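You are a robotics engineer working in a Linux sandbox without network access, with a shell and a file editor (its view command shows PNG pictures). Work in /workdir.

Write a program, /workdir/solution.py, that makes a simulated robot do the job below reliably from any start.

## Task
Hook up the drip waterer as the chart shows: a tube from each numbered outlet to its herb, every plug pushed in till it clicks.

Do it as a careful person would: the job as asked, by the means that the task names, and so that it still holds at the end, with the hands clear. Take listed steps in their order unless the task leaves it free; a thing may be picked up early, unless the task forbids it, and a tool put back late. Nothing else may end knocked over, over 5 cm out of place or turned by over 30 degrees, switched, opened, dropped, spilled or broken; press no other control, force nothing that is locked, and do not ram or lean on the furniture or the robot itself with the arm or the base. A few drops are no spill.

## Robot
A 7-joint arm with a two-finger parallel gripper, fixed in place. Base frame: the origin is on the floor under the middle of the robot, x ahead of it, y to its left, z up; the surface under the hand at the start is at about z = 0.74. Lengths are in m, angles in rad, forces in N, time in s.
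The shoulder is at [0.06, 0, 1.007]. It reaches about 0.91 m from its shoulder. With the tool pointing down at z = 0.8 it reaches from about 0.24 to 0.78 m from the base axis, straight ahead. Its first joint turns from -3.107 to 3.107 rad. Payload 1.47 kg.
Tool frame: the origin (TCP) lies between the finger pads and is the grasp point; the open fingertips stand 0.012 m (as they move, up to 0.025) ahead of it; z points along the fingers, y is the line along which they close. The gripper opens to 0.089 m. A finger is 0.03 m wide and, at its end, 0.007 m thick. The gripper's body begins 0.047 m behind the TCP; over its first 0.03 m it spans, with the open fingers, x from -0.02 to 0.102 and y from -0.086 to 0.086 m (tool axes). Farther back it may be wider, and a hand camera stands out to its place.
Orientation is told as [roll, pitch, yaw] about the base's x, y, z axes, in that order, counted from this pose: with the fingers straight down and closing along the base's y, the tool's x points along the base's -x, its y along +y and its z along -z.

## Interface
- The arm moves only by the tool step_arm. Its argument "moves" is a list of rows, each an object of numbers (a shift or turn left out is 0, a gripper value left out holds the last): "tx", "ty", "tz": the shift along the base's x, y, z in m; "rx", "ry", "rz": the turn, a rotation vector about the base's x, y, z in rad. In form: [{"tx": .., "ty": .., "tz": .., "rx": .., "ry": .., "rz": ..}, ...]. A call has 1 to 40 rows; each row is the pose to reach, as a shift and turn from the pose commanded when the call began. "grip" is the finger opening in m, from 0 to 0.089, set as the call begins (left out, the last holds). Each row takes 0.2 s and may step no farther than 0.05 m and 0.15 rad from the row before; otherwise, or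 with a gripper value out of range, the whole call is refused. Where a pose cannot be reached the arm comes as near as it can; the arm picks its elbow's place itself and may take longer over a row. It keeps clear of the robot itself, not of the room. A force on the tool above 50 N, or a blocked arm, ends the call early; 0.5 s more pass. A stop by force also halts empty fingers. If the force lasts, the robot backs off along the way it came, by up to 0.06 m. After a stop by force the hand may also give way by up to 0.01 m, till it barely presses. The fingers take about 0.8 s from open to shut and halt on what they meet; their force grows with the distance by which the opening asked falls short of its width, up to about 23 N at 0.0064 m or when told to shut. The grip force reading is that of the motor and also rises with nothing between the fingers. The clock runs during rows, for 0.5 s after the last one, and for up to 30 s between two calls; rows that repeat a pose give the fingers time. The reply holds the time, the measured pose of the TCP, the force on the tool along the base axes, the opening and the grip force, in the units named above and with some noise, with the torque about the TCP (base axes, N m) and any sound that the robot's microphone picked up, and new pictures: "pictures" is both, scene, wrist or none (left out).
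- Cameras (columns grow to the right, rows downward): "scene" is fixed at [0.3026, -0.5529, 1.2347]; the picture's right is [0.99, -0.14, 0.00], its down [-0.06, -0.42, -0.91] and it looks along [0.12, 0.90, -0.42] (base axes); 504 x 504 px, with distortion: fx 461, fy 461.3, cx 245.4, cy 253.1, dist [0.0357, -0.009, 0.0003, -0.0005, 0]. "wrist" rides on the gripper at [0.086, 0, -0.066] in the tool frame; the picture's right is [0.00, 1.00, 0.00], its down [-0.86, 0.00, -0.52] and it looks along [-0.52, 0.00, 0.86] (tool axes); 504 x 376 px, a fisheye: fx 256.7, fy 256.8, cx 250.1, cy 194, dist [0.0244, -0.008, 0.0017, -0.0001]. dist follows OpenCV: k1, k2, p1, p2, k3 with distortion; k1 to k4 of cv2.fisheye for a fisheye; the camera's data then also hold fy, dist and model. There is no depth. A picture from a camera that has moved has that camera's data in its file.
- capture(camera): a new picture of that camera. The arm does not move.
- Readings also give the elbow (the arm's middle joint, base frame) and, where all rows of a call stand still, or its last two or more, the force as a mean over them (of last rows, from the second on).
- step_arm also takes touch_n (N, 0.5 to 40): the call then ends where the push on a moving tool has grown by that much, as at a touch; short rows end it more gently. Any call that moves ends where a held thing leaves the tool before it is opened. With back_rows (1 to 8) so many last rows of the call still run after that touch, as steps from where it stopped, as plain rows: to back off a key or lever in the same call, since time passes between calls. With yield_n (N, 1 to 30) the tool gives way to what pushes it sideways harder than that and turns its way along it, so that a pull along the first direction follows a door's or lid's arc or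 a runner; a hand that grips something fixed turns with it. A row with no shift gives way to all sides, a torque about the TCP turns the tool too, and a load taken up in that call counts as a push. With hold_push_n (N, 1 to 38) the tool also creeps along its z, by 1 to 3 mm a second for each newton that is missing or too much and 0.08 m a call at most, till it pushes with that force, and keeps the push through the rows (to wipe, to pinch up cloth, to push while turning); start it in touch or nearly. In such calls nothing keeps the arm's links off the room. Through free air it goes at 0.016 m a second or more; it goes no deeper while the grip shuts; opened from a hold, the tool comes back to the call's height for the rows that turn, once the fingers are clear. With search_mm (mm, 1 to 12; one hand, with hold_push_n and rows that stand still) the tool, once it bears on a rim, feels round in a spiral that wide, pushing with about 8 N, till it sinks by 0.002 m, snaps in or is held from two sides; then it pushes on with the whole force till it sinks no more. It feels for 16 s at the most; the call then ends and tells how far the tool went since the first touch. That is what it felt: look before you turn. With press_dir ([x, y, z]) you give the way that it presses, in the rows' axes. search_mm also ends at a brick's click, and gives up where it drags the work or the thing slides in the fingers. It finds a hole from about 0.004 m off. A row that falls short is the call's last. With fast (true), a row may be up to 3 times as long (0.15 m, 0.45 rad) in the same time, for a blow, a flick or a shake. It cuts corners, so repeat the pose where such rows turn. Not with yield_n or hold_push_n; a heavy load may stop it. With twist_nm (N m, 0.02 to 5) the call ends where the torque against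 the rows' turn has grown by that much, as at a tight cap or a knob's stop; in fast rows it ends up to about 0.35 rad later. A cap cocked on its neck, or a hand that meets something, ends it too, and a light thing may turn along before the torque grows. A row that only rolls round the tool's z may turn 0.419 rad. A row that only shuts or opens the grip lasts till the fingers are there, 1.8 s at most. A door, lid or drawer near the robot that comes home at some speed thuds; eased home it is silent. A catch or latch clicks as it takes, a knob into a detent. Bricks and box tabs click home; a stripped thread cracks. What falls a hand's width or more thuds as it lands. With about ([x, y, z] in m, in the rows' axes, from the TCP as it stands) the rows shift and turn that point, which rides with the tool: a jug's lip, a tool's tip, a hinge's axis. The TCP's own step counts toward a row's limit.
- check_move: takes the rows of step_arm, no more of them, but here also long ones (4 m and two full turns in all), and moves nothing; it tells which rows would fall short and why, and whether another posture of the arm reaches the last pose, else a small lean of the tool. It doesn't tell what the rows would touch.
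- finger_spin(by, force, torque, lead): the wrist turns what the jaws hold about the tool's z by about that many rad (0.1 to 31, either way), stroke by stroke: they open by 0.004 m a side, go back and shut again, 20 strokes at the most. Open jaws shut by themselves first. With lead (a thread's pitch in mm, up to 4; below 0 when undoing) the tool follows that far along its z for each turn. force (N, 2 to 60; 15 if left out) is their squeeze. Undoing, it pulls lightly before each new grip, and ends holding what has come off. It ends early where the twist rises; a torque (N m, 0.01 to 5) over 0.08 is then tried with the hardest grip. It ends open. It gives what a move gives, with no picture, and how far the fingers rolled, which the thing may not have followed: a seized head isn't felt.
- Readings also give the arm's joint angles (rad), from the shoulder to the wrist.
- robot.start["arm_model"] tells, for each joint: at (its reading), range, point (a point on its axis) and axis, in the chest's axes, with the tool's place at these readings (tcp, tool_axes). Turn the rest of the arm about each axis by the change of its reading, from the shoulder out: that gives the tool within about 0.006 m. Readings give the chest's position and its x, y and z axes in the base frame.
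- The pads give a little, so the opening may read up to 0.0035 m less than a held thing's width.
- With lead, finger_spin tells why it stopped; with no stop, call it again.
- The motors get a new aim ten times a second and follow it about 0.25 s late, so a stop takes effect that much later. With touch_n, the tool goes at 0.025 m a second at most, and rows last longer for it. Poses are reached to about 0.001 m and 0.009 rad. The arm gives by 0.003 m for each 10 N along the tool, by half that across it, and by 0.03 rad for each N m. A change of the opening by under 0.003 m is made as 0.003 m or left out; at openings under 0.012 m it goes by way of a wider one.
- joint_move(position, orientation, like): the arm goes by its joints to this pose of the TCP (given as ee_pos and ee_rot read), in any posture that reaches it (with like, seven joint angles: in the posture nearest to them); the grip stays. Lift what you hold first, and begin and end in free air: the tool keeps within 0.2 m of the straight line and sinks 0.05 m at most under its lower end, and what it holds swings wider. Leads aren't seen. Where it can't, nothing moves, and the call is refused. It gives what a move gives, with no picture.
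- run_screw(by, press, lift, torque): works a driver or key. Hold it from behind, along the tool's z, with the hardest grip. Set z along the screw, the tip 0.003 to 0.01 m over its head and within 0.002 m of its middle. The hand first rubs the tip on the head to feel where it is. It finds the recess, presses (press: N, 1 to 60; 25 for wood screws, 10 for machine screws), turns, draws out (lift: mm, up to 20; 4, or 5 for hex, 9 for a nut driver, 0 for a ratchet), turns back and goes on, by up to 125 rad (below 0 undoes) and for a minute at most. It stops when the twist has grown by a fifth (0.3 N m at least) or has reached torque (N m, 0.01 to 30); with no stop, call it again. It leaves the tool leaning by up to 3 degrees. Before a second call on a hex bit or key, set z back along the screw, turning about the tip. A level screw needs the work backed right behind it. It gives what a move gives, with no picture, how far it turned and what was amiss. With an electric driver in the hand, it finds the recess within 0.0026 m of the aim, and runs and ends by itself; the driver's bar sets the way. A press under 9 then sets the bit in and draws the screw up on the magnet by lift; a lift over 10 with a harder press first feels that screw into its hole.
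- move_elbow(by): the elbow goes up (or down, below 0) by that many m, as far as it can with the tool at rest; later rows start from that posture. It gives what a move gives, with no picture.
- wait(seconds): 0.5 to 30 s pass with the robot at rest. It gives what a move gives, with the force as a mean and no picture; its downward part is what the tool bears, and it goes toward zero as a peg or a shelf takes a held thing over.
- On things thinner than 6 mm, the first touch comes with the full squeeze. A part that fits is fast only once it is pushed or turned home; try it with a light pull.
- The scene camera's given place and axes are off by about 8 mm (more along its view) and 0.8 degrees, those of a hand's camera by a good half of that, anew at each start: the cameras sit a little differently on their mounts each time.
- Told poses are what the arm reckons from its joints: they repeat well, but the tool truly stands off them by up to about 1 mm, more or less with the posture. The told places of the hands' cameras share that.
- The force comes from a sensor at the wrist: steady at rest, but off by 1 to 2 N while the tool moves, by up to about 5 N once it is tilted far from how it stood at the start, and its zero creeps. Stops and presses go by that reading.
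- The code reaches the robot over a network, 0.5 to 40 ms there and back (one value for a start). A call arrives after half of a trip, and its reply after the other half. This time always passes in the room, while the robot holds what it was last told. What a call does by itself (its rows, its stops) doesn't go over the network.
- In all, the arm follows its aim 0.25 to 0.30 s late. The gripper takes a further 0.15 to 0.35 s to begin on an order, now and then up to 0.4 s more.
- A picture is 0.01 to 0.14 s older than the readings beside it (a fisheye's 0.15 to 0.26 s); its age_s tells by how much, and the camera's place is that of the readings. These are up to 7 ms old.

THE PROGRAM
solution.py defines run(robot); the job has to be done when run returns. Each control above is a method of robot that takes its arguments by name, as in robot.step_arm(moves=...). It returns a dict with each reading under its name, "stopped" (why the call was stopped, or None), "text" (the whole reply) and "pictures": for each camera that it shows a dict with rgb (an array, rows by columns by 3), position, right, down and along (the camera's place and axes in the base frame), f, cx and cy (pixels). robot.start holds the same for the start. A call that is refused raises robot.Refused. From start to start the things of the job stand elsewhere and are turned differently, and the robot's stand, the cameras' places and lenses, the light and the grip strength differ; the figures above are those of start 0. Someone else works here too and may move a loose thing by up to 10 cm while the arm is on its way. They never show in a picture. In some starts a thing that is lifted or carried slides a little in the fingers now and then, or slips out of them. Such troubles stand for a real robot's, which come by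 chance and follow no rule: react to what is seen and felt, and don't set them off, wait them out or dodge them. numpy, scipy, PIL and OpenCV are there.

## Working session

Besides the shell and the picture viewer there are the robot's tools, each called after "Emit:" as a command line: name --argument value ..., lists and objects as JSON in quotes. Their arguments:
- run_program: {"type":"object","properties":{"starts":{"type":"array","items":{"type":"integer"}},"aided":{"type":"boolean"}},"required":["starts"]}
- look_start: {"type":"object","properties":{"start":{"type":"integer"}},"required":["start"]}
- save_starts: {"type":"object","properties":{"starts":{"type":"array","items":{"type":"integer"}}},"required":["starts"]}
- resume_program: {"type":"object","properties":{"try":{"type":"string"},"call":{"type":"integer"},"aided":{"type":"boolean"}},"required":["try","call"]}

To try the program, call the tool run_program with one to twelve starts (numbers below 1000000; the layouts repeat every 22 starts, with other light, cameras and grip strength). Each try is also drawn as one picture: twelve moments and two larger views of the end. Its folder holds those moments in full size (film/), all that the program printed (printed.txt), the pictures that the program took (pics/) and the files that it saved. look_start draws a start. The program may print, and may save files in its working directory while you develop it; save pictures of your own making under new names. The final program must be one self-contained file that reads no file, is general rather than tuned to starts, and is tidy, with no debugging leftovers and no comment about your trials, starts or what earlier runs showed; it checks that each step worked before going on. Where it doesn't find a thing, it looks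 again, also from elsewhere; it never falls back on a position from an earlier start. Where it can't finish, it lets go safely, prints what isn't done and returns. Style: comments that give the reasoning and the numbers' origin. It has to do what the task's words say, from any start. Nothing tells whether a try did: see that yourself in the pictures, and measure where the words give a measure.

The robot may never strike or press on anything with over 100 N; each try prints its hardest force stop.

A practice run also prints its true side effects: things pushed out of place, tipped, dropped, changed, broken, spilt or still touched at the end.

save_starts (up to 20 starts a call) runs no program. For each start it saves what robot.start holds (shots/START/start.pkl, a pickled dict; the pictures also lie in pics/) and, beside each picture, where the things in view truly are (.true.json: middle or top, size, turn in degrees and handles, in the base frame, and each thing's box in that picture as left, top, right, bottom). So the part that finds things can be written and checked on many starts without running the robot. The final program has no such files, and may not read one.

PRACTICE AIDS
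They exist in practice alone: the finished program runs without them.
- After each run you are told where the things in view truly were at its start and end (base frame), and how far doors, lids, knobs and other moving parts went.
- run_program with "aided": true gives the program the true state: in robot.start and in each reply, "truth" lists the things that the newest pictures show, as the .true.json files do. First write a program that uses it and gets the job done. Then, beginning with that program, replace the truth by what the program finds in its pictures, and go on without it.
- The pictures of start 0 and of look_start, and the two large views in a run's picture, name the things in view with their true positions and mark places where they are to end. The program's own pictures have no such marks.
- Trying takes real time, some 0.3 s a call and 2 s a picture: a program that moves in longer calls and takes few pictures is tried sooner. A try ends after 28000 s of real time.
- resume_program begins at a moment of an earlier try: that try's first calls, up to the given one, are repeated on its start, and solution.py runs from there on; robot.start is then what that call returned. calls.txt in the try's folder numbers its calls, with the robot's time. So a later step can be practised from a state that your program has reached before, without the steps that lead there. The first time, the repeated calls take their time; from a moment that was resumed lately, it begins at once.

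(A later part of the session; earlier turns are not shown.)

View /workdir/v/a.png

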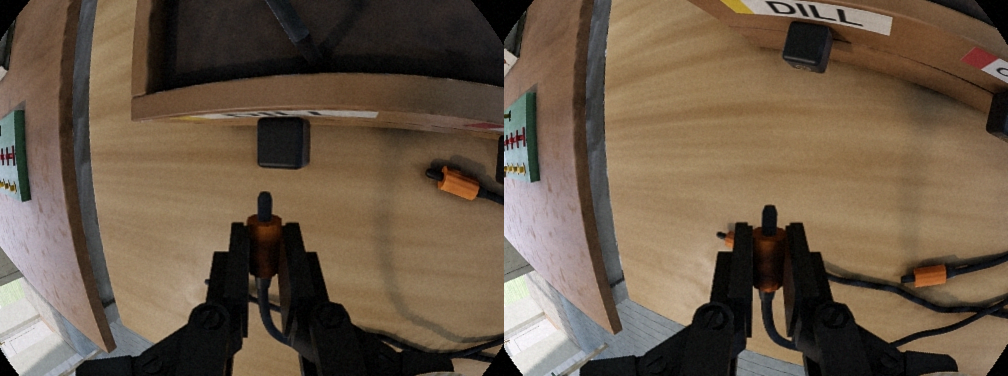

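```bash
cd /workdir && wc -l src/*.py && cat src/a_*.py src/b_*.py
```

```text
  204 src/a_base.py
  186 src/b_view.py
  203 src/c_plugs.py
  139 src/d_boxes.py
  136 src/e_tubes.py
   63 src/f_chart.py
  205 src/g_grasp.py
  178 src/h_bench.py
  470 src/i_job.py
 1784 total
import functools
import itertools

import cv2
import numpy as np
from scipy import ndimage
from scipy.optimize import least_squares, linear_sum_assignment
from scipy.spatial import cKDTree
from scipy.spatial.transform import Rotation

TABLE = 0.74
SHOULDER = np.array([0.06, 0.0, 1.007])
UP = np.array([0.0, 0.0, 1.0])
DEG = np.pi / 180
CAMERA_IN_TOOL = np.array([0.086, 0.0, -0.066])
WIDE_OPEN = 0.089
FREE_Z = TABLE + 0.23       # of the TCP: the fingertips then pass 0.03 over the herbs

# Sizes of the kit's parts, which are the same wherever they lie.
PLUG_R = 0.0075             # the plug's orange body
BODY = 0.025                # its length
STEM = 0.012                # the black stem that goes into a socket
STEM_R = 0.003
COLLAR = 0.010              # the black collar at the tube's end of the body
TUBE_R = 0.00275
TUBE_LENGTH = 0.554         # from collar to collar
SOCKET_Z = TABLE + 0.0617   # the axis of every socket
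CUBE = 0.020                # a socket is a hole in a black cube of this size


def ahead(heading):
    return np.array([np.cos(heading), np.sin(heading), 0.0])


def left_of(heading):
    return ahead(heading + np.pi / 2)


def wrap(angle):
    return (angle + np.pi) % (2 * np.pi) - np.pi


def bearing(vector):
    return np.arctan2(vector[..., 1], vector[..., 0])


def norm(vectors):
    return np.linalg.norm(vectors, axis=-1)


def at_height(point, z):
    return np.array([point[0], point[1], z])


# ---------------------------------------------------------------- the arm

FINGERS_DOWN = np.diag([1.0, -1.0, -1.0])


def attitude(heading, lean=0.0, roll=0.0):
    """Tool axes with the camera ahead along `heading`, the hand leaning back and rolled to the right."""
    return Rotation.from_euler('ZXY', [heading, roll, -lean]).as_matrix() @ FINGERS_DOWN


def tool_axes(reply):
    return Rotation.from_euler('xyz', reply['ee_rot']).as_matrix() @ np.diag([-1.0, 1.0, -1.0])


class Pose:
    def __init__(self, pos, heading, lean=0.0, roll=0.0):
        self.pos, self.heading, self.lean, self.roll = np.array(pos, float), heading, lean, roll

    @property
    def axes(self):
        return attitude(self.heading, self.lean, self.roll)

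    def shifted(self, shift):
        return Pose(self.pos + shift, self.heading, self.lean, self.roll)

    def at_height(self, z):
        return Pose(at_height(self.pos, z), self.heading, self.lean, self.roll)

    def wrist_turn(self):
        """About the reading of the last joint, which is 0 with the camera facing away from the base."""
        return wrap(bearing(self.pos - SHOULDER) - self.heading)

    def stretch(self):
        """Shoulder to wrist centre, which sits 0.247 behind the TCP and 0.076 to the side (arm model)."""
        z = self.axes[:, 2]
        out = self.pos - 0.247 * z - SHOULDER
        side = out - z * (out @ z)
        return norm(out - 0.076 * side / norm(side))

    def within_reach(self, least=0.16, most=0.63):
        """The pose, moved toward or away from the base until the arm is neither folded up nor stretched out."""
        pose, outward = self, 0.005 * ahead(bearing(self.pos - SHOULDER))
        while pose.stretch() > most and norm((pose.pos - SHOULDER)[:2]) > 0.1:
            pose = pose.shifted(-outward)
        while pose.stretch() < least:
            pose = pose.shifted(outward)
        return pose


class Arm:
    def __init__(self, robot):
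        self.robot, self.reply = robot, robot.start

    @property
    def pos(self):
        return np.array(self.reply['ee_pos'])

    @property
    def axes(self):
        return tool_axes(self.reply)

    @property
    def pose(self):
        heading, roll, pitch = Rotation.from_matrix(self.axes @ FINGERS_DOWN).as_euler('ZXY')
        return Pose(self.pos, heading, -pitch, roll)

    @property
    def force(self):
        return np.array(self.reply.get('mean force') or self.reply['wrist_force'])

    @property
    def opening(self):
        return self.reply['opening']

    def step(self, rows, **options):
        keys = ('tx', 'ty', 'tz', 'rx', 'ry', 'rz')
        self.reply = self.robot.step_arm(moves=[dict(zip(keys, map(float, row))) for row in rows], **options)
        return self.reply

    def shift(self, shift, rows=1, rest=0, **options):
        return self.step([np.asarray(shift) * min(i + 1, rows) / rows for i in range(rows + rest)], **options)

    @property
    def wrist_turn(self):
        joint = self.reply['joint angles'][6]
        return joint + wrap(self.pose.wrist_turn() - joint)

    @staticmethod
    def yaw_between(start, goal, turn):
        """The change of heading, taken the way round that keeps the last joint off its stops."""
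        swing = wrap(bearing(goal.pos - SHOULDER) - bearing(start.pos - SHOULDER))
        yaw = wrap(goal.heading - start.heading)
        return yaw + 2 * np.pi * np.round((turn + swing - yaw - goal.wrist_turn()) / (2 * np.pi))

    def path(self, goals, pace):
        """Poses along straight lines through the goals, `pace` metres or three times as many radians apart."""
        start, turn, poses = self.pose, self.wrist_turn, []
        for goal in goals:
            change = np.array([self.yaw_between(start, goal, turn), goal.lean - start.lean, goal.roll - start.roll])
            count = int(np.ceil(max(1, norm(goal.pos - start.pos) / pace, np.abs(change).sum() / (3 * pace))))
            poses += [Pose(start.pos + (goal.pos - start.pos) * t, *([start.heading, start.lean, start.roll] + change * t))
                      for t in np.arange(1, count + 1) / count]
            start, turn = goal, goal.wrist_turn()
        return poses

    def rows_for(self, poses):
        pos, axes = self.pos, self.axes
        return [np.r_[p.pos - pos, Rotation.from_matrix(p.axes @ axes.T).as_rotvec()] for p in poses]

    def move(self, *goals, pace=0.045, rest=0, **options):
        """Goes through the goals in straight lines; True if it got to the last one."""
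        poses = self.path(goals, pace)
        while poses:
            part, poses = poses[:20], poses[20:]
            if poses:
                self.step(self.rows_for(part), **{k: v for k, v in options.items() if k != 'pictures'})
            else:
                self.step(self.rows_for(part + part[-1:] * rest), **options)
            if self.reply['stopped'] or norm(self.pos - part[-1].pos) > 0.004:
                return False
        return True

    def travel(self, goal, **options):
        """A move in free air, which keeps above the herbs and swings round the base rather than cutting past it."""
        ends = [self.pose, goal]
        if norm((goal.pos - self.pos)[:2]) < 0.1:
            return self.move(goal, **options)
        start, end = (p.at_height(max(p.pos[2], FREE_Z)).within_reach() for p in ends)
        near, far = (at_height(p.pos - SHOULDER, 0.0) for p in (start, end))
        swing, yaw = wrap(bearing(far) - bearing(near)), self.yaw_between(start, end, self.wrist_turn)
        vias = [start] * int(self.pos[2] < FREE_Z - 0.005)
        for t in np.linspace(0, 1, int(abs(swing) / 0.35) + 2)[1:-1]:
            pos = SHOULDER + ahead(bearing(near) + swing * t) * (norm(near) + (norm(far) - norm(near)) * t)
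            vias.append(Pose(at_height(pos, start.pos[2] + (end.pos[2] - start.pos[2]) * t), start.heading + yaw * t,
                             start.lean + (end.lean - start.lean) * t, start.roll + (end.roll - start.roll) * t).within_reach())
        return self.move(*vias, *[end] * int(goal.pos[2] < FREE_Z), goal, **options)

    def wait(self, seconds):
        self.reply = self.robot.wait(seconds=seconds)

    def unwind(self):
        """Moves near the base wind the first and third joints against each other, until one meets its stop."""
        if abs(self.reply['joint angles'][2]) > 0.6:
            # A move by the joints may sink by 0.05 on its way.
            self.move(self.pose.at_height(max(self.pos[2], FREE_Z + 0.05)).within_reach(0.3, 0.58))
            like = [float(bearing(self.pos - SHOULDER)), 0.2, 0.0, 1.8, 0.0, 1.3, float(self.wrist_turn)]
            try:
                self.reply = self.robot.joint_move(position=self.reply['ee_pos'], orientation=self.reply['ee_rot'], like=like)
            except self.robot.Refused:
                self.reply = self.robot.move_elbow(by=0.2)


# ---------------------------------------------------------------- pictures

class View:
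    """A picture of the hand camera. `mount` (turn, shift) corrects the camera's told place."""

    def __init__(self, reply, mount):
        picture = reply['pictures']['wrist']
        self.rgb, self.opening = np.asarray(picture['rgb'], np.float32), reply['opening']
        self.tool_pos, self.tool_axes = np.array(reply['ee_pos']), tool_axes(reply)
        u, _, vt = np.linalg.svd(np.array([picture['right'], picture['down'], picture['along']]).T)
        self.told_axes, self.told_pos = u @ vt, np.array(picture['position'], float)
        self.focal = np.array([picture['f'], picture['fy']])
        self.centre = np.array([picture['cx'], picture['cy']])
        self.dist = np.array(picture['dist'])
        self.n = reply.get('n')  #dbg
        self.remount(mount)
        self.measure_colours()

    def measure_colours(self):
        """Colours are judged against the table's wood in the same picture, which cancels exposure and cast."""
        r, g, b = np.moveaxis(self.rgb, -1, 0)
        woody = (r > 1.03 * g) & (r < 1.45 * g) & (r > 1.25 * b) & (r > 50)
        self.wood = np.median(self.rgb[woody], axis=0) if woody.sum() > 500 else np.array([140.0, 115.0, 80.0])
        weights = np.array([0.299, 0.587, 0.114])
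        self.light = (self.rgb @ weights / (self.wood @ weights)).astype(np.float32)
        # Black plastic may shine, but it stays grey, while the wood keeps its colour in the shade.
        self.warmth = np.clip((r - b) / (self.wood[0] - self.wood[2]), 0, 0.8).astype(np.float32)
        self.tone = (np.minimum(self.light, 0.8) + self.warmth) / 2
        per_metre = self.focal[0] / max(self.pos[2] - TABLE, 0.1)
        soft = cv2.GaussianBlur(self.light, (0, 0), 0.6)
        ground = cv2.morphologyEx(soft, cv2.MORPH_CLOSE, disc(int(0.028 * per_metre)))
        # A tube shows a quarter of the brightness around it, its shadow two thirds.
        self.dark = np.clip((0.66 - self.light / np.maximum(ground, 0.05)) / 0.42, 0, 1)
        # Close up, deep shadows are told from rubber by their colour.
        soft_rgb = cv2.GaussianBlur(self.rgb, (0, 0), 0.8)
        brown = (1 - (soft_rgb[..., 2] + 3) / (soft_rgb[..., 0] + 3)) / (1 - self.wood[2] / self.wood[0])
        self.rubber = (np.clip(2 - 2 * brown, 0, 1) * np.clip(2 * self.dark, 0, 1)).astype(np.float32)
        red = cv2.GaussianBlur((r / self.wood[0] - g / self.wood[1]).astype(np.float32), (0, 0), 0.6)
        level = cv2.morphologyEx(np.maximum(red, 0), cv2.MORPH_OPEN, disc(int(0.034 * per_metre)))
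        self.orange = np.clip((red - level) / 0.35, 0, 1.5)
        self.seen = self.clear_of_hand()
        self.lit = self.seen * np.clip((ground - 0.25) / 0.2, 0.05, 1)

    def clear_of_hand(self):
        """1 where the picture shows the room, 0 on the fingers, the palm and the lens's black corners."""
        rows, columns = np.indices(self.light.shape)
        mask = (np.hypot(columns - self.centre[0], rows - self.centre[1]) < 272) & (rows < 345)
        mask = mask.astype(np.uint8)
        half = self.opening / 2
        for side in (-1, 1):
            corners = [[x, side * y, z] for x in (-0.015, 0.015) for y, z in
                       ((half, 0.02), (half + 0.012, 0.02), (half, -0.02), (0.075, -0.045))]
            hull = cv2.convexHull(self.project_tool(corners).astype(np.int32))
            cv2.fillConvexPoly(mask, hull, 0)
            cv2.polylines(mask, [hull], True, 0, 16)
        mask[:2], mask[:, :2], mask[:, -2:] = 0, 0, 0
        return mask.astype(np.float32)

    def remount(self, mount):
        self.axes = self.told_axes @ Rotation.from_rotvec(mount[:3]).as_matrix()
        self.pos = self.told_pos + self.told_axes @ mount[3:]

    def spread(self, angle):
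        k, a2 = self.dist, angle * angle
        return 1 + a2 * (k[0] + a2 * (k[1] + a2 * (k[2] + a2 * k[3])))

    def project(self, points):
        q = (points - self.pos) @ self.axes
        off = np.hypot(q[..., 0], q[..., 1]) + 1e-12
        angle = np.arctan2(off, q[..., 2])
        return q[..., :2] * (angle * self.spread(np.minimum(angle, 1.5)) / off)[..., None] * self.focal + self.centre

    def project_tool(self, points):
        return self.project(self.tool_pos + np.asarray(points) @ self.tool_axes.T)

    def ray(self, pixels):
        m = (np.asarray(pixels, float) - self.centre) / self.focal
        off = norm(m) + 1e-12
        angle = off
        for _ in range(6):
            angle = off / self.spread(angle)
        return np.concatenate([m * (np.sin(angle) / off)[..., None], np.cos(angle)[..., None]], -1) @ self.axes.T

    def on_level(self, pixels, z):
        ray = self.ray(pixels)
        return self.pos + ray * ((z - self.pos[2]) / np.minimum(ray[..., 2], -1e-3))[..., None]

    def sample(self, image, points):
        """Values of an image of this view at points of the room; 0 outside the picture."""
        pixels = self.project(points).astype(np.float32)
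        flat = pixels.reshape(-1, 2)
        padded = np.zeros((-(-len(flat) // 1024) * 1024, 2), np.float32)
        padded[:len(flat)] = flat
        values = cv2.remap(image, padded.reshape(-1, 1024, 2), None, cv2.INTER_LINEAR)
        return values.reshape(len(padded), *image.shape[2:])[:len(flat)].reshape(pixels.shape[:-1] + image.shape[2:])


class Frame:
    """A level frame: u ahead along `heading`, v to its left, z as in the base frame."""

    def __init__(self, origin, heading):
        self.origin, self.heading = at_height(origin, 0.0), heading
        self.axes = np.array([ahead(heading), left_of(heading), UP])

    def to_base(self, local):
        return self.origin + np.asarray(local, float) @ self.axes

    def to_local(self, points):
        return (np.asarray(points) - self.origin) @ self.axes.T

    def grid(self, us, vs, z):
        u, v = np.meshgrid(us, vs, indexing='ij')
        return self.to_base(np.stack([u, v, np.full_like(u, z)], -1))


def disc(width):
    return cv2.getStructuringElement(cv2.MORPH_ELLIPSE, (width | 1, width | 1))


class Survey:
    """Several views laid over one another at any height: things at that height coincide, others smear out."""
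    STEP = 0.0015
    CORNER = np.array([-0.48, -0.80])
    SHAPE = (490, 1000)
    PITCH = 1 / 280     # of the straightened pictures, in metres aside per metre down
    UNIT = 160          # they are kept in bytes, to save memory

    def __init__(self, views, frame):
        self.views, self.frame, self.layers = views, frame, []
        for view in views:
            # Rays are projected on a grid four times as coarse as the straightened picture.
            rays = frame.grid((np.arange(-400, 400, 4) + 1.5) * self.PITCH, (np.arange(-520, 520, 4) + 1.5) * self.PITCH, -1.0)
            pixels = cv2.resize(view.project(view.pos + rays - frame.origin).astype(np.float32), None, fx=4, fy=4)
            readable = view.lit * (1 - 0.9 * np.minimum(view.orange, 1))
            features = dict(orange=(view.orange, view.seen), warmth=(view.warmth, view.seen),
                            dark=(view.dark, readable), no_tube=((1 - view.dark) ** 2, readable))
            self.layers.append({name: cv2.remap(np.rint(np.dstack([value * weight, weight]) * self.UNIT).astype(np.uint8),
                                                pixels, None, cv2.INTER_LINEAR) for name, (value, weight) in features.items()})

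    def level(self, name, z):
        """Mean of a feature over the views that see it, and the number of those views."""
        total = np.zeros(self.SHAPE + (2,), np.float32)
        for view, layers in zip(self.views, self.layers):
            u, v, height = self.frame.to_local(view.pos)
            scale = 1 / ((height - z) * self.PITCH)
            warp = np.array([[self.STEP * scale, 0, (self.CORNER[1] - v) * scale + 520],
                             [0, self.STEP * scale, (self.CORNER[0] - u) * scale + 400]])
            total += cv2.warpAffine(layers[name], warp, self.SHAPE[::-1], flags=cv2.INTER_LINEAR | cv2.WARP_INVERSE_MAP)
        return total[..., 0] / np.maximum(total[..., 1], 0.1), total[..., 1] / self.UNIT

    def on_table(self):
        """The largest stretch of wood; the floor beyond its edge is grey."""
        warmth, count = self.level('warmth', TABLE)
        wood = cv2.morphologyEx(((warmth > 0.4) & (count > 0.5)).astype(np.uint8), cv2.MORPH_CLOSE, disc(21))
        labels, _ = ndimage.label(cv2.morphologyEx(wood, cv2.MORPH_OPEN, disc(21)))
        return ndimage.binary_fill_holes(labels == 1 + np.argmax(np.bincount(labels.ravel(), minlength=2)[1:]))

    def point(self, cell, z):
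        uv = self.CORNER + np.asarray(cell) * self.STEP
        return self.frame.to_base(np.concatenate([uv, np.full(uv.shape[:-1] + (1,), z)], -1))

    def cell(self, points):
        return (self.frame.to_local(points)[..., :2] - self.CORNER) / self.STEP


def tube_bundle(view):
    """Frame at the middle of the tubes that one picture shows, facing across them and away from the robot."""
    step = 0.0025
    span = np.arange(-0.6, 0.6, step)
    points = Frame(view.pos, 0.0).grid(span, span, TABLE + TUBE_R)
    rgb = view.sample(view.rgb, points)
    # Closing wipes out whatever is thin and dark; a tube is such a line with yellow-brown wood all round.
    ground = cv2.morphologyEx(rgb, cv2.MORPH_CLOSE, disc(9))
    wood = (ground[..., 0] > 1.3 * ground[..., 2]) & (ground[..., 0] > ground[..., 1]) & (ground[..., 0] > 70)
    line = (rgb[..., 0] < 0.55 * ground[..., 0]) & ndimage.binary_erosion(wood, iterations=2)
    labels, _ = ndimage.label(line, np.ones((3, 3)))
    line &= np.bincount(labels.ravel())[labels] > 100
    if line.sum() < 400:
        return None
    soft = cv2.GaussianBlur(line.astype(np.float32), (0, 0), 1.5)
    gx, gy = np.gradient(soft)
    heading = 0.5 * np.arctan2(2 * (gx * gy).sum(), (gx * gx - gy * gy).sum())
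    middle = np.median(points[line], axis=0)
    return Frame(middle, heading if ahead(heading) @ (middle - SHOULDER) > 0 else wrap(heading + np.pi))
```

```bash
cd /workdir && cat src/g_*.py src/h_*.py
```

```text
# ---------------------------------------------------------------- grasps

TIP = 0.025             # how far the nearly shut fingertips stand ahead of the TCP
PAD = 0.015             # half a finger's width
FINGER = 0.007          # its thickness
PLUG_GAP = 0.021        # the opening with which the fingers come down round a plug
TUBE_GAP = 0.014        # and round a tube
TWIST = 0.16            # how far a plug is twisted to and fro as it goes in


def hand_points(opening):
    """Points over the fingers, their links, the palm and the camera, in the tool frame."""
    half = opening / 2
    blocks = [((-PAD, PAD), (half, half + FINGER), (-0.014, TIP)), ((-0.011, 0.011), (half, half + 0.012), (-0.014, 0.01)),
              ((-0.035, 0.035), (0.0, 0.049), (-0.12, -0.047)), ((0.072, 0.105), (0.0, 0.022), (-0.095, -0.055))]
    for t in np.linspace(0, 1, 5):
        y, z = half + 0.012 + t * (0.048 - half), -0.014 - t * 0.026
        blocks.append(((-0.008, 0.008), (y, y), (z, z)))
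    points = np.concatenate([list(itertools.product(*[np.linspace(a, b, int((b - a) / 0.015) + 2) for a, b in block]))
                             for block in blocks])
    return np.r_[points, points * [1, -1, 1]]


HAND = hand_points(PLUG_GAP)
OPEN_HAND = hand_points(WIDE_OPEN)


def room_for(hand, pose, boxes):
    return min(box.distance(pose.pos + hand @ pose.axes.T, from_above=True).min() for box in boxes)


def strain(pose):
    """0 for an easy pose, 1 or more for one that the arm can't take."""
    stretch = pose.stretch()    # the arm's own limits are 0.11 and 0.65
    return max(0.0, (stretch - 0.55) / 0.08, (0.24 - stretch) / 0.1, (abs(pose.wrist_turn()) - 2.4) / 0.4)


def awkwardness(pose, boxes):
    """Cost of bringing the hand down to a pose, infinite if it would touch a box or is out of reach."""
    if strain(pose) >= 1:
        return np.inf
    room = room_for(HAND, pose, boxes)
    return np.inf if room < 0.003 else strain(pose) ** 2 + max(0.0, 1 - room / 0.01)


def lowest_tip(axes):
    """Height of the fingertips' lowest corner over the TCP."""
    return min(np.array([x, y * (PLUG_GAP / 2 + FINGER), TIP]) @ axes[2] for x in (-PAD, PAD) for y in (-1, 1))


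def pinch_pose(point, heading, lean, roll, tip_z):
    """The pads' lowest corner is `tip_z` high, and the middle of their ends is over the line through `point`."""
    pose = Pose(point, heading, lean, roll)
    up = attitude(heading, 0.0, roll) @ [0, 0, -1]
    return pose.shifted(up * (tip_z - point[2] - lowest_tip(pose.axes)) / up[2] - ahead(heading) * TIP * np.sin(lean))


def lies_well(plug):
    """Neither hanging over the table's edge nor standing on end."""
    return plug.centre[2] > TABLE - 0.002 and abs(plug.pitch) < 16 * DEG


class Hold:
    """Where a plug sits between the pads: its shoulder in the tool frame, and the lean at which it is level."""

    def __init__(self, pose, plug):
        self.shoulder = (plug.shoulder - pose.pos) @ pose.axes * [1, 0, 1]
        self.lean = pose.lean - plug.pitch

    def pose_for(self, shoulder, heading, roll=0.0):
        pose = Pose(shoulder, heading, self.lean, roll)
        return pose.shifted(-pose.axes @ self.shoulder)

    def match(self, view):
        """Shifts the plug to where its outline shows between the fingers; returns the contrast across that outline."""
        axis, aside = np.array([np.cos(self.lean), 0, np.sin(self.lean)]), np.array([0.0, 1.0, 0.0])
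        eye = (view.pos - view.tool_pos) @ view.tool_axes
        points, outward = [], []
        for along, radius, offsets in ((STEM, 0.002, (0, 0.0006, 0.0012)), (0, PLUG_R, (0.0043, 0.005, 0.0057, 0.0064))):
            # The ends of stem and body are seen from ahead, so each shows up to its lower edge.
            centre = self.shoulder + along * axis
            lower = np.cross(axis, aside) * np.tanh(50 * (eye - centre) @ axis / norm(eye - centre))
            points += [centre + y * aside + np.sqrt(radius ** 2 - y * y) * lower for y in np.r_[offsets, np.negative(offsets)]]
            outward += [axis] * (2 * len(offsets))
        for along, side in itertools.product((0.0045, 0.0065, 0.0085), (-aside, aside)):
            points.append(self.shoulder + along * axis + STEM_R * side)
            outward.append(side)
        shifts = (np.arange(-0.012, 0.012, 0.0003)[:, None, None] * axis
                  + np.arange(-0.002, 0.0021, 0.0002)[:, None] * aside).reshape(-1, 1, 3)
        # In the colour channel that is lowest against the wood, black and orange are both dark.
        image = cv2.GaussianBlur((view.rgb / view.wood).min(-1).astype(np.float32), (0, 0), 0.7)
        inside, outside = (view.sample(image, view.tool_pos + (points + shifts + gap * np.array(outward)) @ view.tool_axes.T)
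                           for gap in (-0.0006, 0.0006))
        contrast = np.clip(outside - inside, 0, 1).mean(1)
        best = np.argmax(contrast - 4 * norm(shifts[:, 0]))
        say('in hand', round(contrast[best], 2), (shifts[best, 0] @ axis * 1000).round(1), (shifts[best, 0, 1] * 1000).round(1))  #dbg
        if contrast[best] > 0.1:
            self.shoulder = self.shoulder + shifts[best, 0]
        return contrast[best]

    def lower(self, drop, axes):
        """The plug turned out lower in the hand by `drop`. It moves along the line of sight, which pictures leave open."""
        sight = (self.shoulder - CAMERA_IN_TOOL) * [1, 0, 1]
        self.shoulder = self.shoulder - sight * drop / (axes @ sight)[2]


def insertion_roll(hold, socket, boxes):
    """The roll about the plug's axis that suits a socket best, with room to twist either way, and its cost."""
    options = []
    for roll in np.array([0, 12, -12, 24, -24, 36, -36]) * DEG:
        # The pads end close to the cube by design, so the hand is tried a little short of home.
        poses = [hold.pose_for(socket.mouth - ahead(socket.heading) * 0.002, socket.heading, roll + twist)
                 for twist in (-TWIST, TWIST)]
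        options.append((max(awkwardness(pose, boxes) for pose in poses) + 0.6 * abs(roll), roll))
        if options[-1][0] < 0.7 and roll == 0:
            break
    return min(options)


def plan_plug_grasp(plug, socket, boxes):
    """Cost and pose of the grasp from which the plug can go into the socket: camera ahead, hand leaning back."""
    best = (np.inf, None)
    for lean in np.array([15, 20, 26, 32, 39]) * DEG:
        # The plug may slide back by 0.003 under the push, and the pads must not reach the cube before it is home.
        # The more they lean, the less of the body they cover, and the higher their front corner passes.
        point = plug.shoulder - ahead(plug.heading) * (PAD * np.cos(lean) + 0.007 - 0.006 * lean)
        tip_z = max(plug.centre[2] - PLUG_R, TABLE) + 0.0008
        poses = [pinch_pose(point, plug.heading, lean, roll, tip_z) for roll in np.array([0, 9, -9]) * DEG]
        cost, pose = min(((awkwardness(p, boxes) + 3 * abs(p.roll) + 2 * (lean - 15 * DEG), p) for p in poses),
                         key=lambda option: option[0])
        if cost < best[0]:
            cost += insertion_roll(Hold(pose, plug), socket, boxes)[0]
            best = min(best, (cost, pose), key=lambda option: option[0])
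    return best


def plan_pinch(point, heading, boxes, leans, rolls, tip_z):
    """Cost and pose of a grasp that only serves to move something; the camera may face either way."""
    poses = [pinch_pose(point, way, lean * DEG, roll * DEG, tip_z)
             for way in (heading, wrap(heading + np.pi)) for lean in leans for roll in rolls]
    return min(((awkwardness(p, boxes) + abs(p.lean) + 2 * abs(p.roll) + 0.05 * abs(p.wrist_turn()), p) for p in poses),
               key=lambda option: option[0])


class Clutter:
    """Everything on the table but one plug and the first `own` metres of its tube, as seen from above."""

    def __init__(self, plugs, plug, own):
        points = []
        for other in plugs:
            if other is not plug:
                outline = [other.centre + other.axis * s + left_of(other.heading) * t
                           for s in (-0.01, -0.003, 0.003, 0.01) for t in (-0.005, 0.005)]
                points.append(np.array(outline + [other.centre + other.axis * s for s in (-0.018, 0.016, 0.021)]))
            # Each plug answers for its half of the tube, where the trace from it is surest.
            tube = other.tube[:Tracer.STEPS // 2 + 3]
            along = np.r_[np.arange(len(tube)), np.arange(len(tube) - 1) + 0.5] * Tracer.STRIDE
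            from_plug = along if other is plug else TUBE_LENGTH - along if other is plug.mate else along + own
            points.append(np.concatenate([tube, (tube[1:] + tube[:-1]) / 2])[from_plug >= own])
        self.points = np.concatenate(points)
        self.tree = cKDTree(self.points[:, :2])

    def overlaid(self, plug, along):
        """True if fingers that come down round the top of a plug, `along` ahead of its middle, would land on something."""
        u, v, z = np.abs(Frame(plug.centre + along * ahead(plug.heading), plug.heading).to_local(self.points)).T
        across = (v < PLUG_R) & (plug.centre[2] < TABLE + PLUG_R + 0.003)
        raised = (v < PLUG_GAP / 2 + FINGER + TUBE_R) & (z > plug.centre[2] + 0.005)
        return bool(((u < PAD + TUBE_R) & (across | raised)).any())

    def room(self, centres, headings, spots=(-0.019, -0.01, -0.001, 0.009)):
        """Free width on either side of a plug lying there, or of a piece of tube."""
        ways = np.stack([np.cos(headings), np.sin(headings)], -1)
        points = np.asarray(centres)[..., None, :2] + np.array(spots)[:, None] * ways[..., None, :]
        return self.tree.query(points)[0].min(-1) - TUBE_R


def free_width(view, plug):
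    """How far to either side of a plug the bare table reaches, in a picture taken from straight above it."""
    along, aside = np.arange(-0.025, 0.02, 0.001), np.arange(-0.03, 0.0301, 0.0005)
    points = Frame(plug.centre, plug.heading).grid(along, aside, plug.centre[2] - 0.002)
    taken = np.maximum(view.sample(view.rubber, points), view.sample(view.orange, points)) > 0.5
    taken &= np.abs(aside) > PLUG_GAP / 2       # nearer in lie the plug itself and its deep shadow
    return np.abs(aside)[ndimage.binary_opening(taken, np.ones((3, 3))).any(0)].min(initial=0.03)


def lies_reversed(view, plug):
    """True if, seen from close above, the tube leaves the end that was taken for the stem and not the other."""
    def runs_on(end):
        fans = [end.rear - np.arange(0.006, 0.026, 0.002)[:, None] * ahead(end.heading + turn) for turn in np.linspace(-0.5, 0.5, 11)]
        return view.sample(view.rubber, np.array(fans)).mean(1).max()
    return runs_on(plug.reversed()) > runs_on(plug) + 0.5


def dragged(chain, shifts):
    """Where a chain of points ends up when its first one is pulled along each of the shifts."""
    chains = np.repeat(chain[None, :, :2], len(shifts), axis=0)
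    lengths = norm(np.diff(chain, axis=0))
    for _ in range(20):
        chains[:, 0] += shifts[:, :2] / 20
        for k, length in enumerate(lengths):
            link = chains[:, k + 1] - chains[:, k]
            chains[:, k + 1] = chains[:, k] + link * (length / np.maximum(norm(link), 1e-6))[:, None]
    return chains


# ---------------------------------------------------------------- what is where

class Setback(Exception):
    """A step didn't work out: the hand has to let go, and the bench has to be looked over again."""


class Bench:
    # Camera places (u, v) in the row's frame. They are staggered, so that no tube runs along all baselines.
    SWEEP = [(0.0, 0.28), (-0.14, 0.22), (-0.22, 0.03), (0.03, -0.05), (-0.12, -0.25), (0.02, -0.38)]
    SECOND_LOOK = [(-0.16, -0.45), (-0.30, -0.20), (-0.07, 0.08), (-0.30, 0.25), (-0.10, 0.45)]

    def __init__(self, arm):
        self.arm, self.mount, self.boxes = arm, np.zeros(6), make_boxes()
        self.row = None         # frame at the middle outlet, facing the row of boxes
        self.partner = {}       # the socket at the other end of each socket's tube, by the chart
        self.plugs = []
        self.survey = self.to_edge = None

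    def view(self):
        if 'wrist' not in self.arm.reply['pictures']:
            self.arm.shift([0, 0, 0], rest=1, pictures='wrist')
        return View(self.arm.reply, self.mount)

    def look(self, camera, heading, lean, least=0.26):
        """A picture with open fingers from as near to a place of the camera as the arm gets with ease."""
        pose = Pose(camera, heading, lean)
        pose = pose.shifted(-pose.axes @ CAMERA_IN_TOOL).within_reach(least, 0.61)
        while pose.pos[2] < FREE_Z and room_for(OPEN_HAND, pose, self.boxes) < 0.025:
            pose = pose.shifted(0.01 * UP).within_reach(least, 0.61)
        if not self.arm.travel(pose, rest=2, grip=WIDE_OPEN, pictures='wrist'):
            self.arm.unwind()
            if not self.arm.travel(pose, rest=2, grip=WIDE_OPEN, pictures='wrist'):
                self.arm.shift([0, 0, 0], rest=2, pictures='wrist')
        return self.view()

    def sweep(self, spots, z=1.10):
        """Pictures from several places, each tilted so that the sockets stay inside its upper edge."""
        self.arm.unwind()
        places = [self.row.to_base([u, v, z]) for u, v in spots]
        order = range(len(spots))[::1 if norm(places[0] - self.arm.pos) < norm(places[-1] - self.arm.pos) else -1]
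        return [self.look(places[k], self.row.heading, np.arctan2(0.09 - spots[k][0], z - 0.81) - 10 * DEG) for k in order]

    def find_row(self):
        """The tubes lie in front of the boxes and along them, which tells where to look for those."""
        frame, here = tube_bundle(self.view()), bearing(self.arm.pos - SHOULDER)
        for swing in (0, -0.8, 0.8, -1.6, 1.6, -2.2):
            if frame is None:
                heading = np.clip(here + swing, -2.2, 2.2)
                frame = tube_bundle(self.look(at_height(SHOULDER + 0.45 * ahead(heading), 1.2), heading, 12 * DEG))
            if frame is not None:
                views = [self.look(frame.to_base([0.12, 0, 1.2]), frame.heading, 12 * DEG)]
                frame = tube_bundle(views[0]) or frame
                self.row = Frame(frame.to_base([0.14, 0, 0]), frame.heading)
                if self.place_boxes(views + self.sweep([(0, -0.2), (0, 0.2)], 1.17), views):
                    ends = sorted((s.mouth for s in self.sockets), key=lambda p: p @ left_of(self.row.heading))
                    self.row = Frame(self.boxes[0].frame.origin, bearing(ends[-1] - ends[0]) - np.pi / 2)
                    return views
                frame = None
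        raise Setback('the waterer and the herb boxes were not found')

    def place_boxes(self, views, kept=None):
        for spots in ([], [(0.02, -0.3), (0.04, 0.0), (0.02, 0.3)], [(0.09, 0.25), (0.1, -0.02), (0.09, -0.3)]):
            views = views + (self.sweep(spots, 1.15) if spots else [])
            if find_boxes(views, self.row, self.boxes):
                if kept is not None:
                    kept[:] = views
                return True
        return False

    @property
    def sockets(self):
        return [socket for box in self.boxes for socket in box.sockets]

    def study(self):
        """The first look round: the boxes, the camera's own place, the tubes and the chart."""
        high = self.find_row()
        views = self.sweep(self.SWEEP)
        for _ in range(2):
            plugs = find_plugs(Survey(views, self.row), self.inside_a_box)
            if len(plugs) >= 5:
                self.mount = calibrate(high + views, plugs, self.mount)
        say('mount', self.mount.round(4))  #dbg
        self.take_stock(views)
        self.read_chart(views)

    def read_chart(self, views):
        outlets, herbs = self.sockets[:5], self.sockets[5:]
        for v, z, lean in ((0.0, 1.27, 58), (-0.12, 1.25, 62), (0.12, 1.22, 62), (-0.25, 1.27, 58)):
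            for herb in herbs:
                if tag_colour(views, herb) is None or v:
                    # With the hand turned sideways the wide picture takes in the label, also close to the base.
                    camera = herb.box.frame.to_base([-0.14, herb.offset + v / 4, 1.04])
                    side = np.sign((camera - SHOULDER) @ left_of(herb.heading)) or 1
                    views = views + [self.look(camera, herb.heading + side * np.pi / 2, 12 * DEG)]
            swatches = chart_colours(self.look(self.row.to_base([0, v, z]), self.row.heading, lean * DEG), self.row)
            order = match_herbs(swatches, [tag_colour(views, herb) for herb in herbs])
            if order:
                for outlet, k in zip(outlets, order):
                    herbs[k].name = f'the herb of {outlet.name}'
                    self.partner.update({outlet: herbs[k], herbs[k]: outlet})
                return
        raise Setback('the chart could not be matched with the labels')

    def inside_a_box(self, point):
        """The labels' red and orange tags are no plugs."""
        return min(box.distance(point) for box in self.boxes) < 0.004

    def take_stock(self, views=None):
        """Finds the boxes, all ten plugs and the tubes between them anew."""
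        if not views:
            self.arm.wait(3)        # a tube that was let go goes on sliding for a moment
            views = self.sweep(self.SWEEP)
        if not self.place_boxes(views):
            raise Setback('the boxes were not found again')
        for more in ([], self.SECOND_LOOK):
            views = views + (self.sweep(more, 1.05) if more else [])
            self.survey = Survey(views, self.row)
            for socket in self.sockets:
                socket.plugged = unexplained_orange(views, socket.seated_plug(), []) > (0.25 if socket.plugged else 0.6)
                socket.clicked = socket.clicked and socket.plugged
            plugs = [socket.seated_plug() for socket in self.sockets if socket.plugged]
            plugs += find_plugs(self.survey, self.inside_a_box, plugs, 10 - len(plugs))
            if len(plugs) < (7 if more else 10):
                continue
            while len(plugs) < 10:
                plugs.append(Plug(self.row.origin, 0.0))
                plugs[-1].hidden = True
            link_plugs(Tracer(self.survey, self.boxes), plugs, self.recognise(plugs))
            if more or min(sorted(plug.regret.values())[1] for plug in plugs) > 25:
                break
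        else:
            raise Setback(f'only {len(plugs)} of the ten plugs were found')
        self.old = self.plugs  #dbg
        self.plugs = plugs
        self.to_edge = ndimage.distance_transform_edt(self.survey.on_table()) * self.survey.STEP
        keep('stock', self, plugs)  #dbg

    def recognise(self, plugs):
        """What the last look says against each pair of plugs being one tube's, given that most things stay put."""
        def move_cost(old, new):
            way = norm(old.centre - new.centre)
            if old.socket or new.socket:
                return 0 if old.socket is new.socket else 200
            if old.hidden or new.hidden:
                return 40
            return 60 * way if old.handled else min(40 * min(way / 0.008, 1) ** 2 + 300 * way, 100)

        def least(costs):
            return costs[linear_sum_assignment(costs)].sum()

        if not self.plugs:
            return np.zeros((10, 10))
        costs = np.array([[move_cost(old, new) for new in plugs] for old in self.plugs], float)
        same = np.array([[costs[i, k] + least(np.delete(np.delete(costs, i, 0), k, 1)) for k in range(10)]
                         for i in range(10)]) - least(costs)
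        for old, k in zip(self.plugs, linear_sum_assignment(costs)[1]):
            plug = plugs[k]
            if plug.hidden and old.hidden:
                plug.troubles = old.troubles
            elif norm(old.centre - plug.centre) < 0.012 and abs(np.sin(old.heading - plug.heading)) < 0.4:
                if np.cos(old.heading - plug.heading) < 0:
                    plug.heading, plug.pitch = wrap(plug.heading + np.pi), -plug.pitch
                plug.troubles, plug.way_known = old.troubles, True
        regrets = np.array([[min(old.regret.get(mate, np.inf), 200) if old is not mate else np.inf for mate in self.plugs]
                            for old in self.plugs])
        # A wrong pairing changes two pairs at least, so each of them carries half.
        return (same[:, None, :, None] + same[None, :, None, :] + regrets[:, :, None, None]).min((0, 1)) / 2

    def edge_distance(self, points):
        return ndimage.map_coordinates(self.to_edge, np.moveaxis(self.survey.cell(np.atleast_2d(points)), -1, 0), order=1)

    def open_links(self):
        """The outlets that have no tube to their herb yet."""
        linked = [plug.socket for plug in self.plugs if plug.socket and plug.mate.socket is self.partner[plug.socket]
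                  and plug.socket.clicked and plug.mate.socket.clicked]
        return [outlet for outlet in self.sockets[:5] if outlet not in linked]
```

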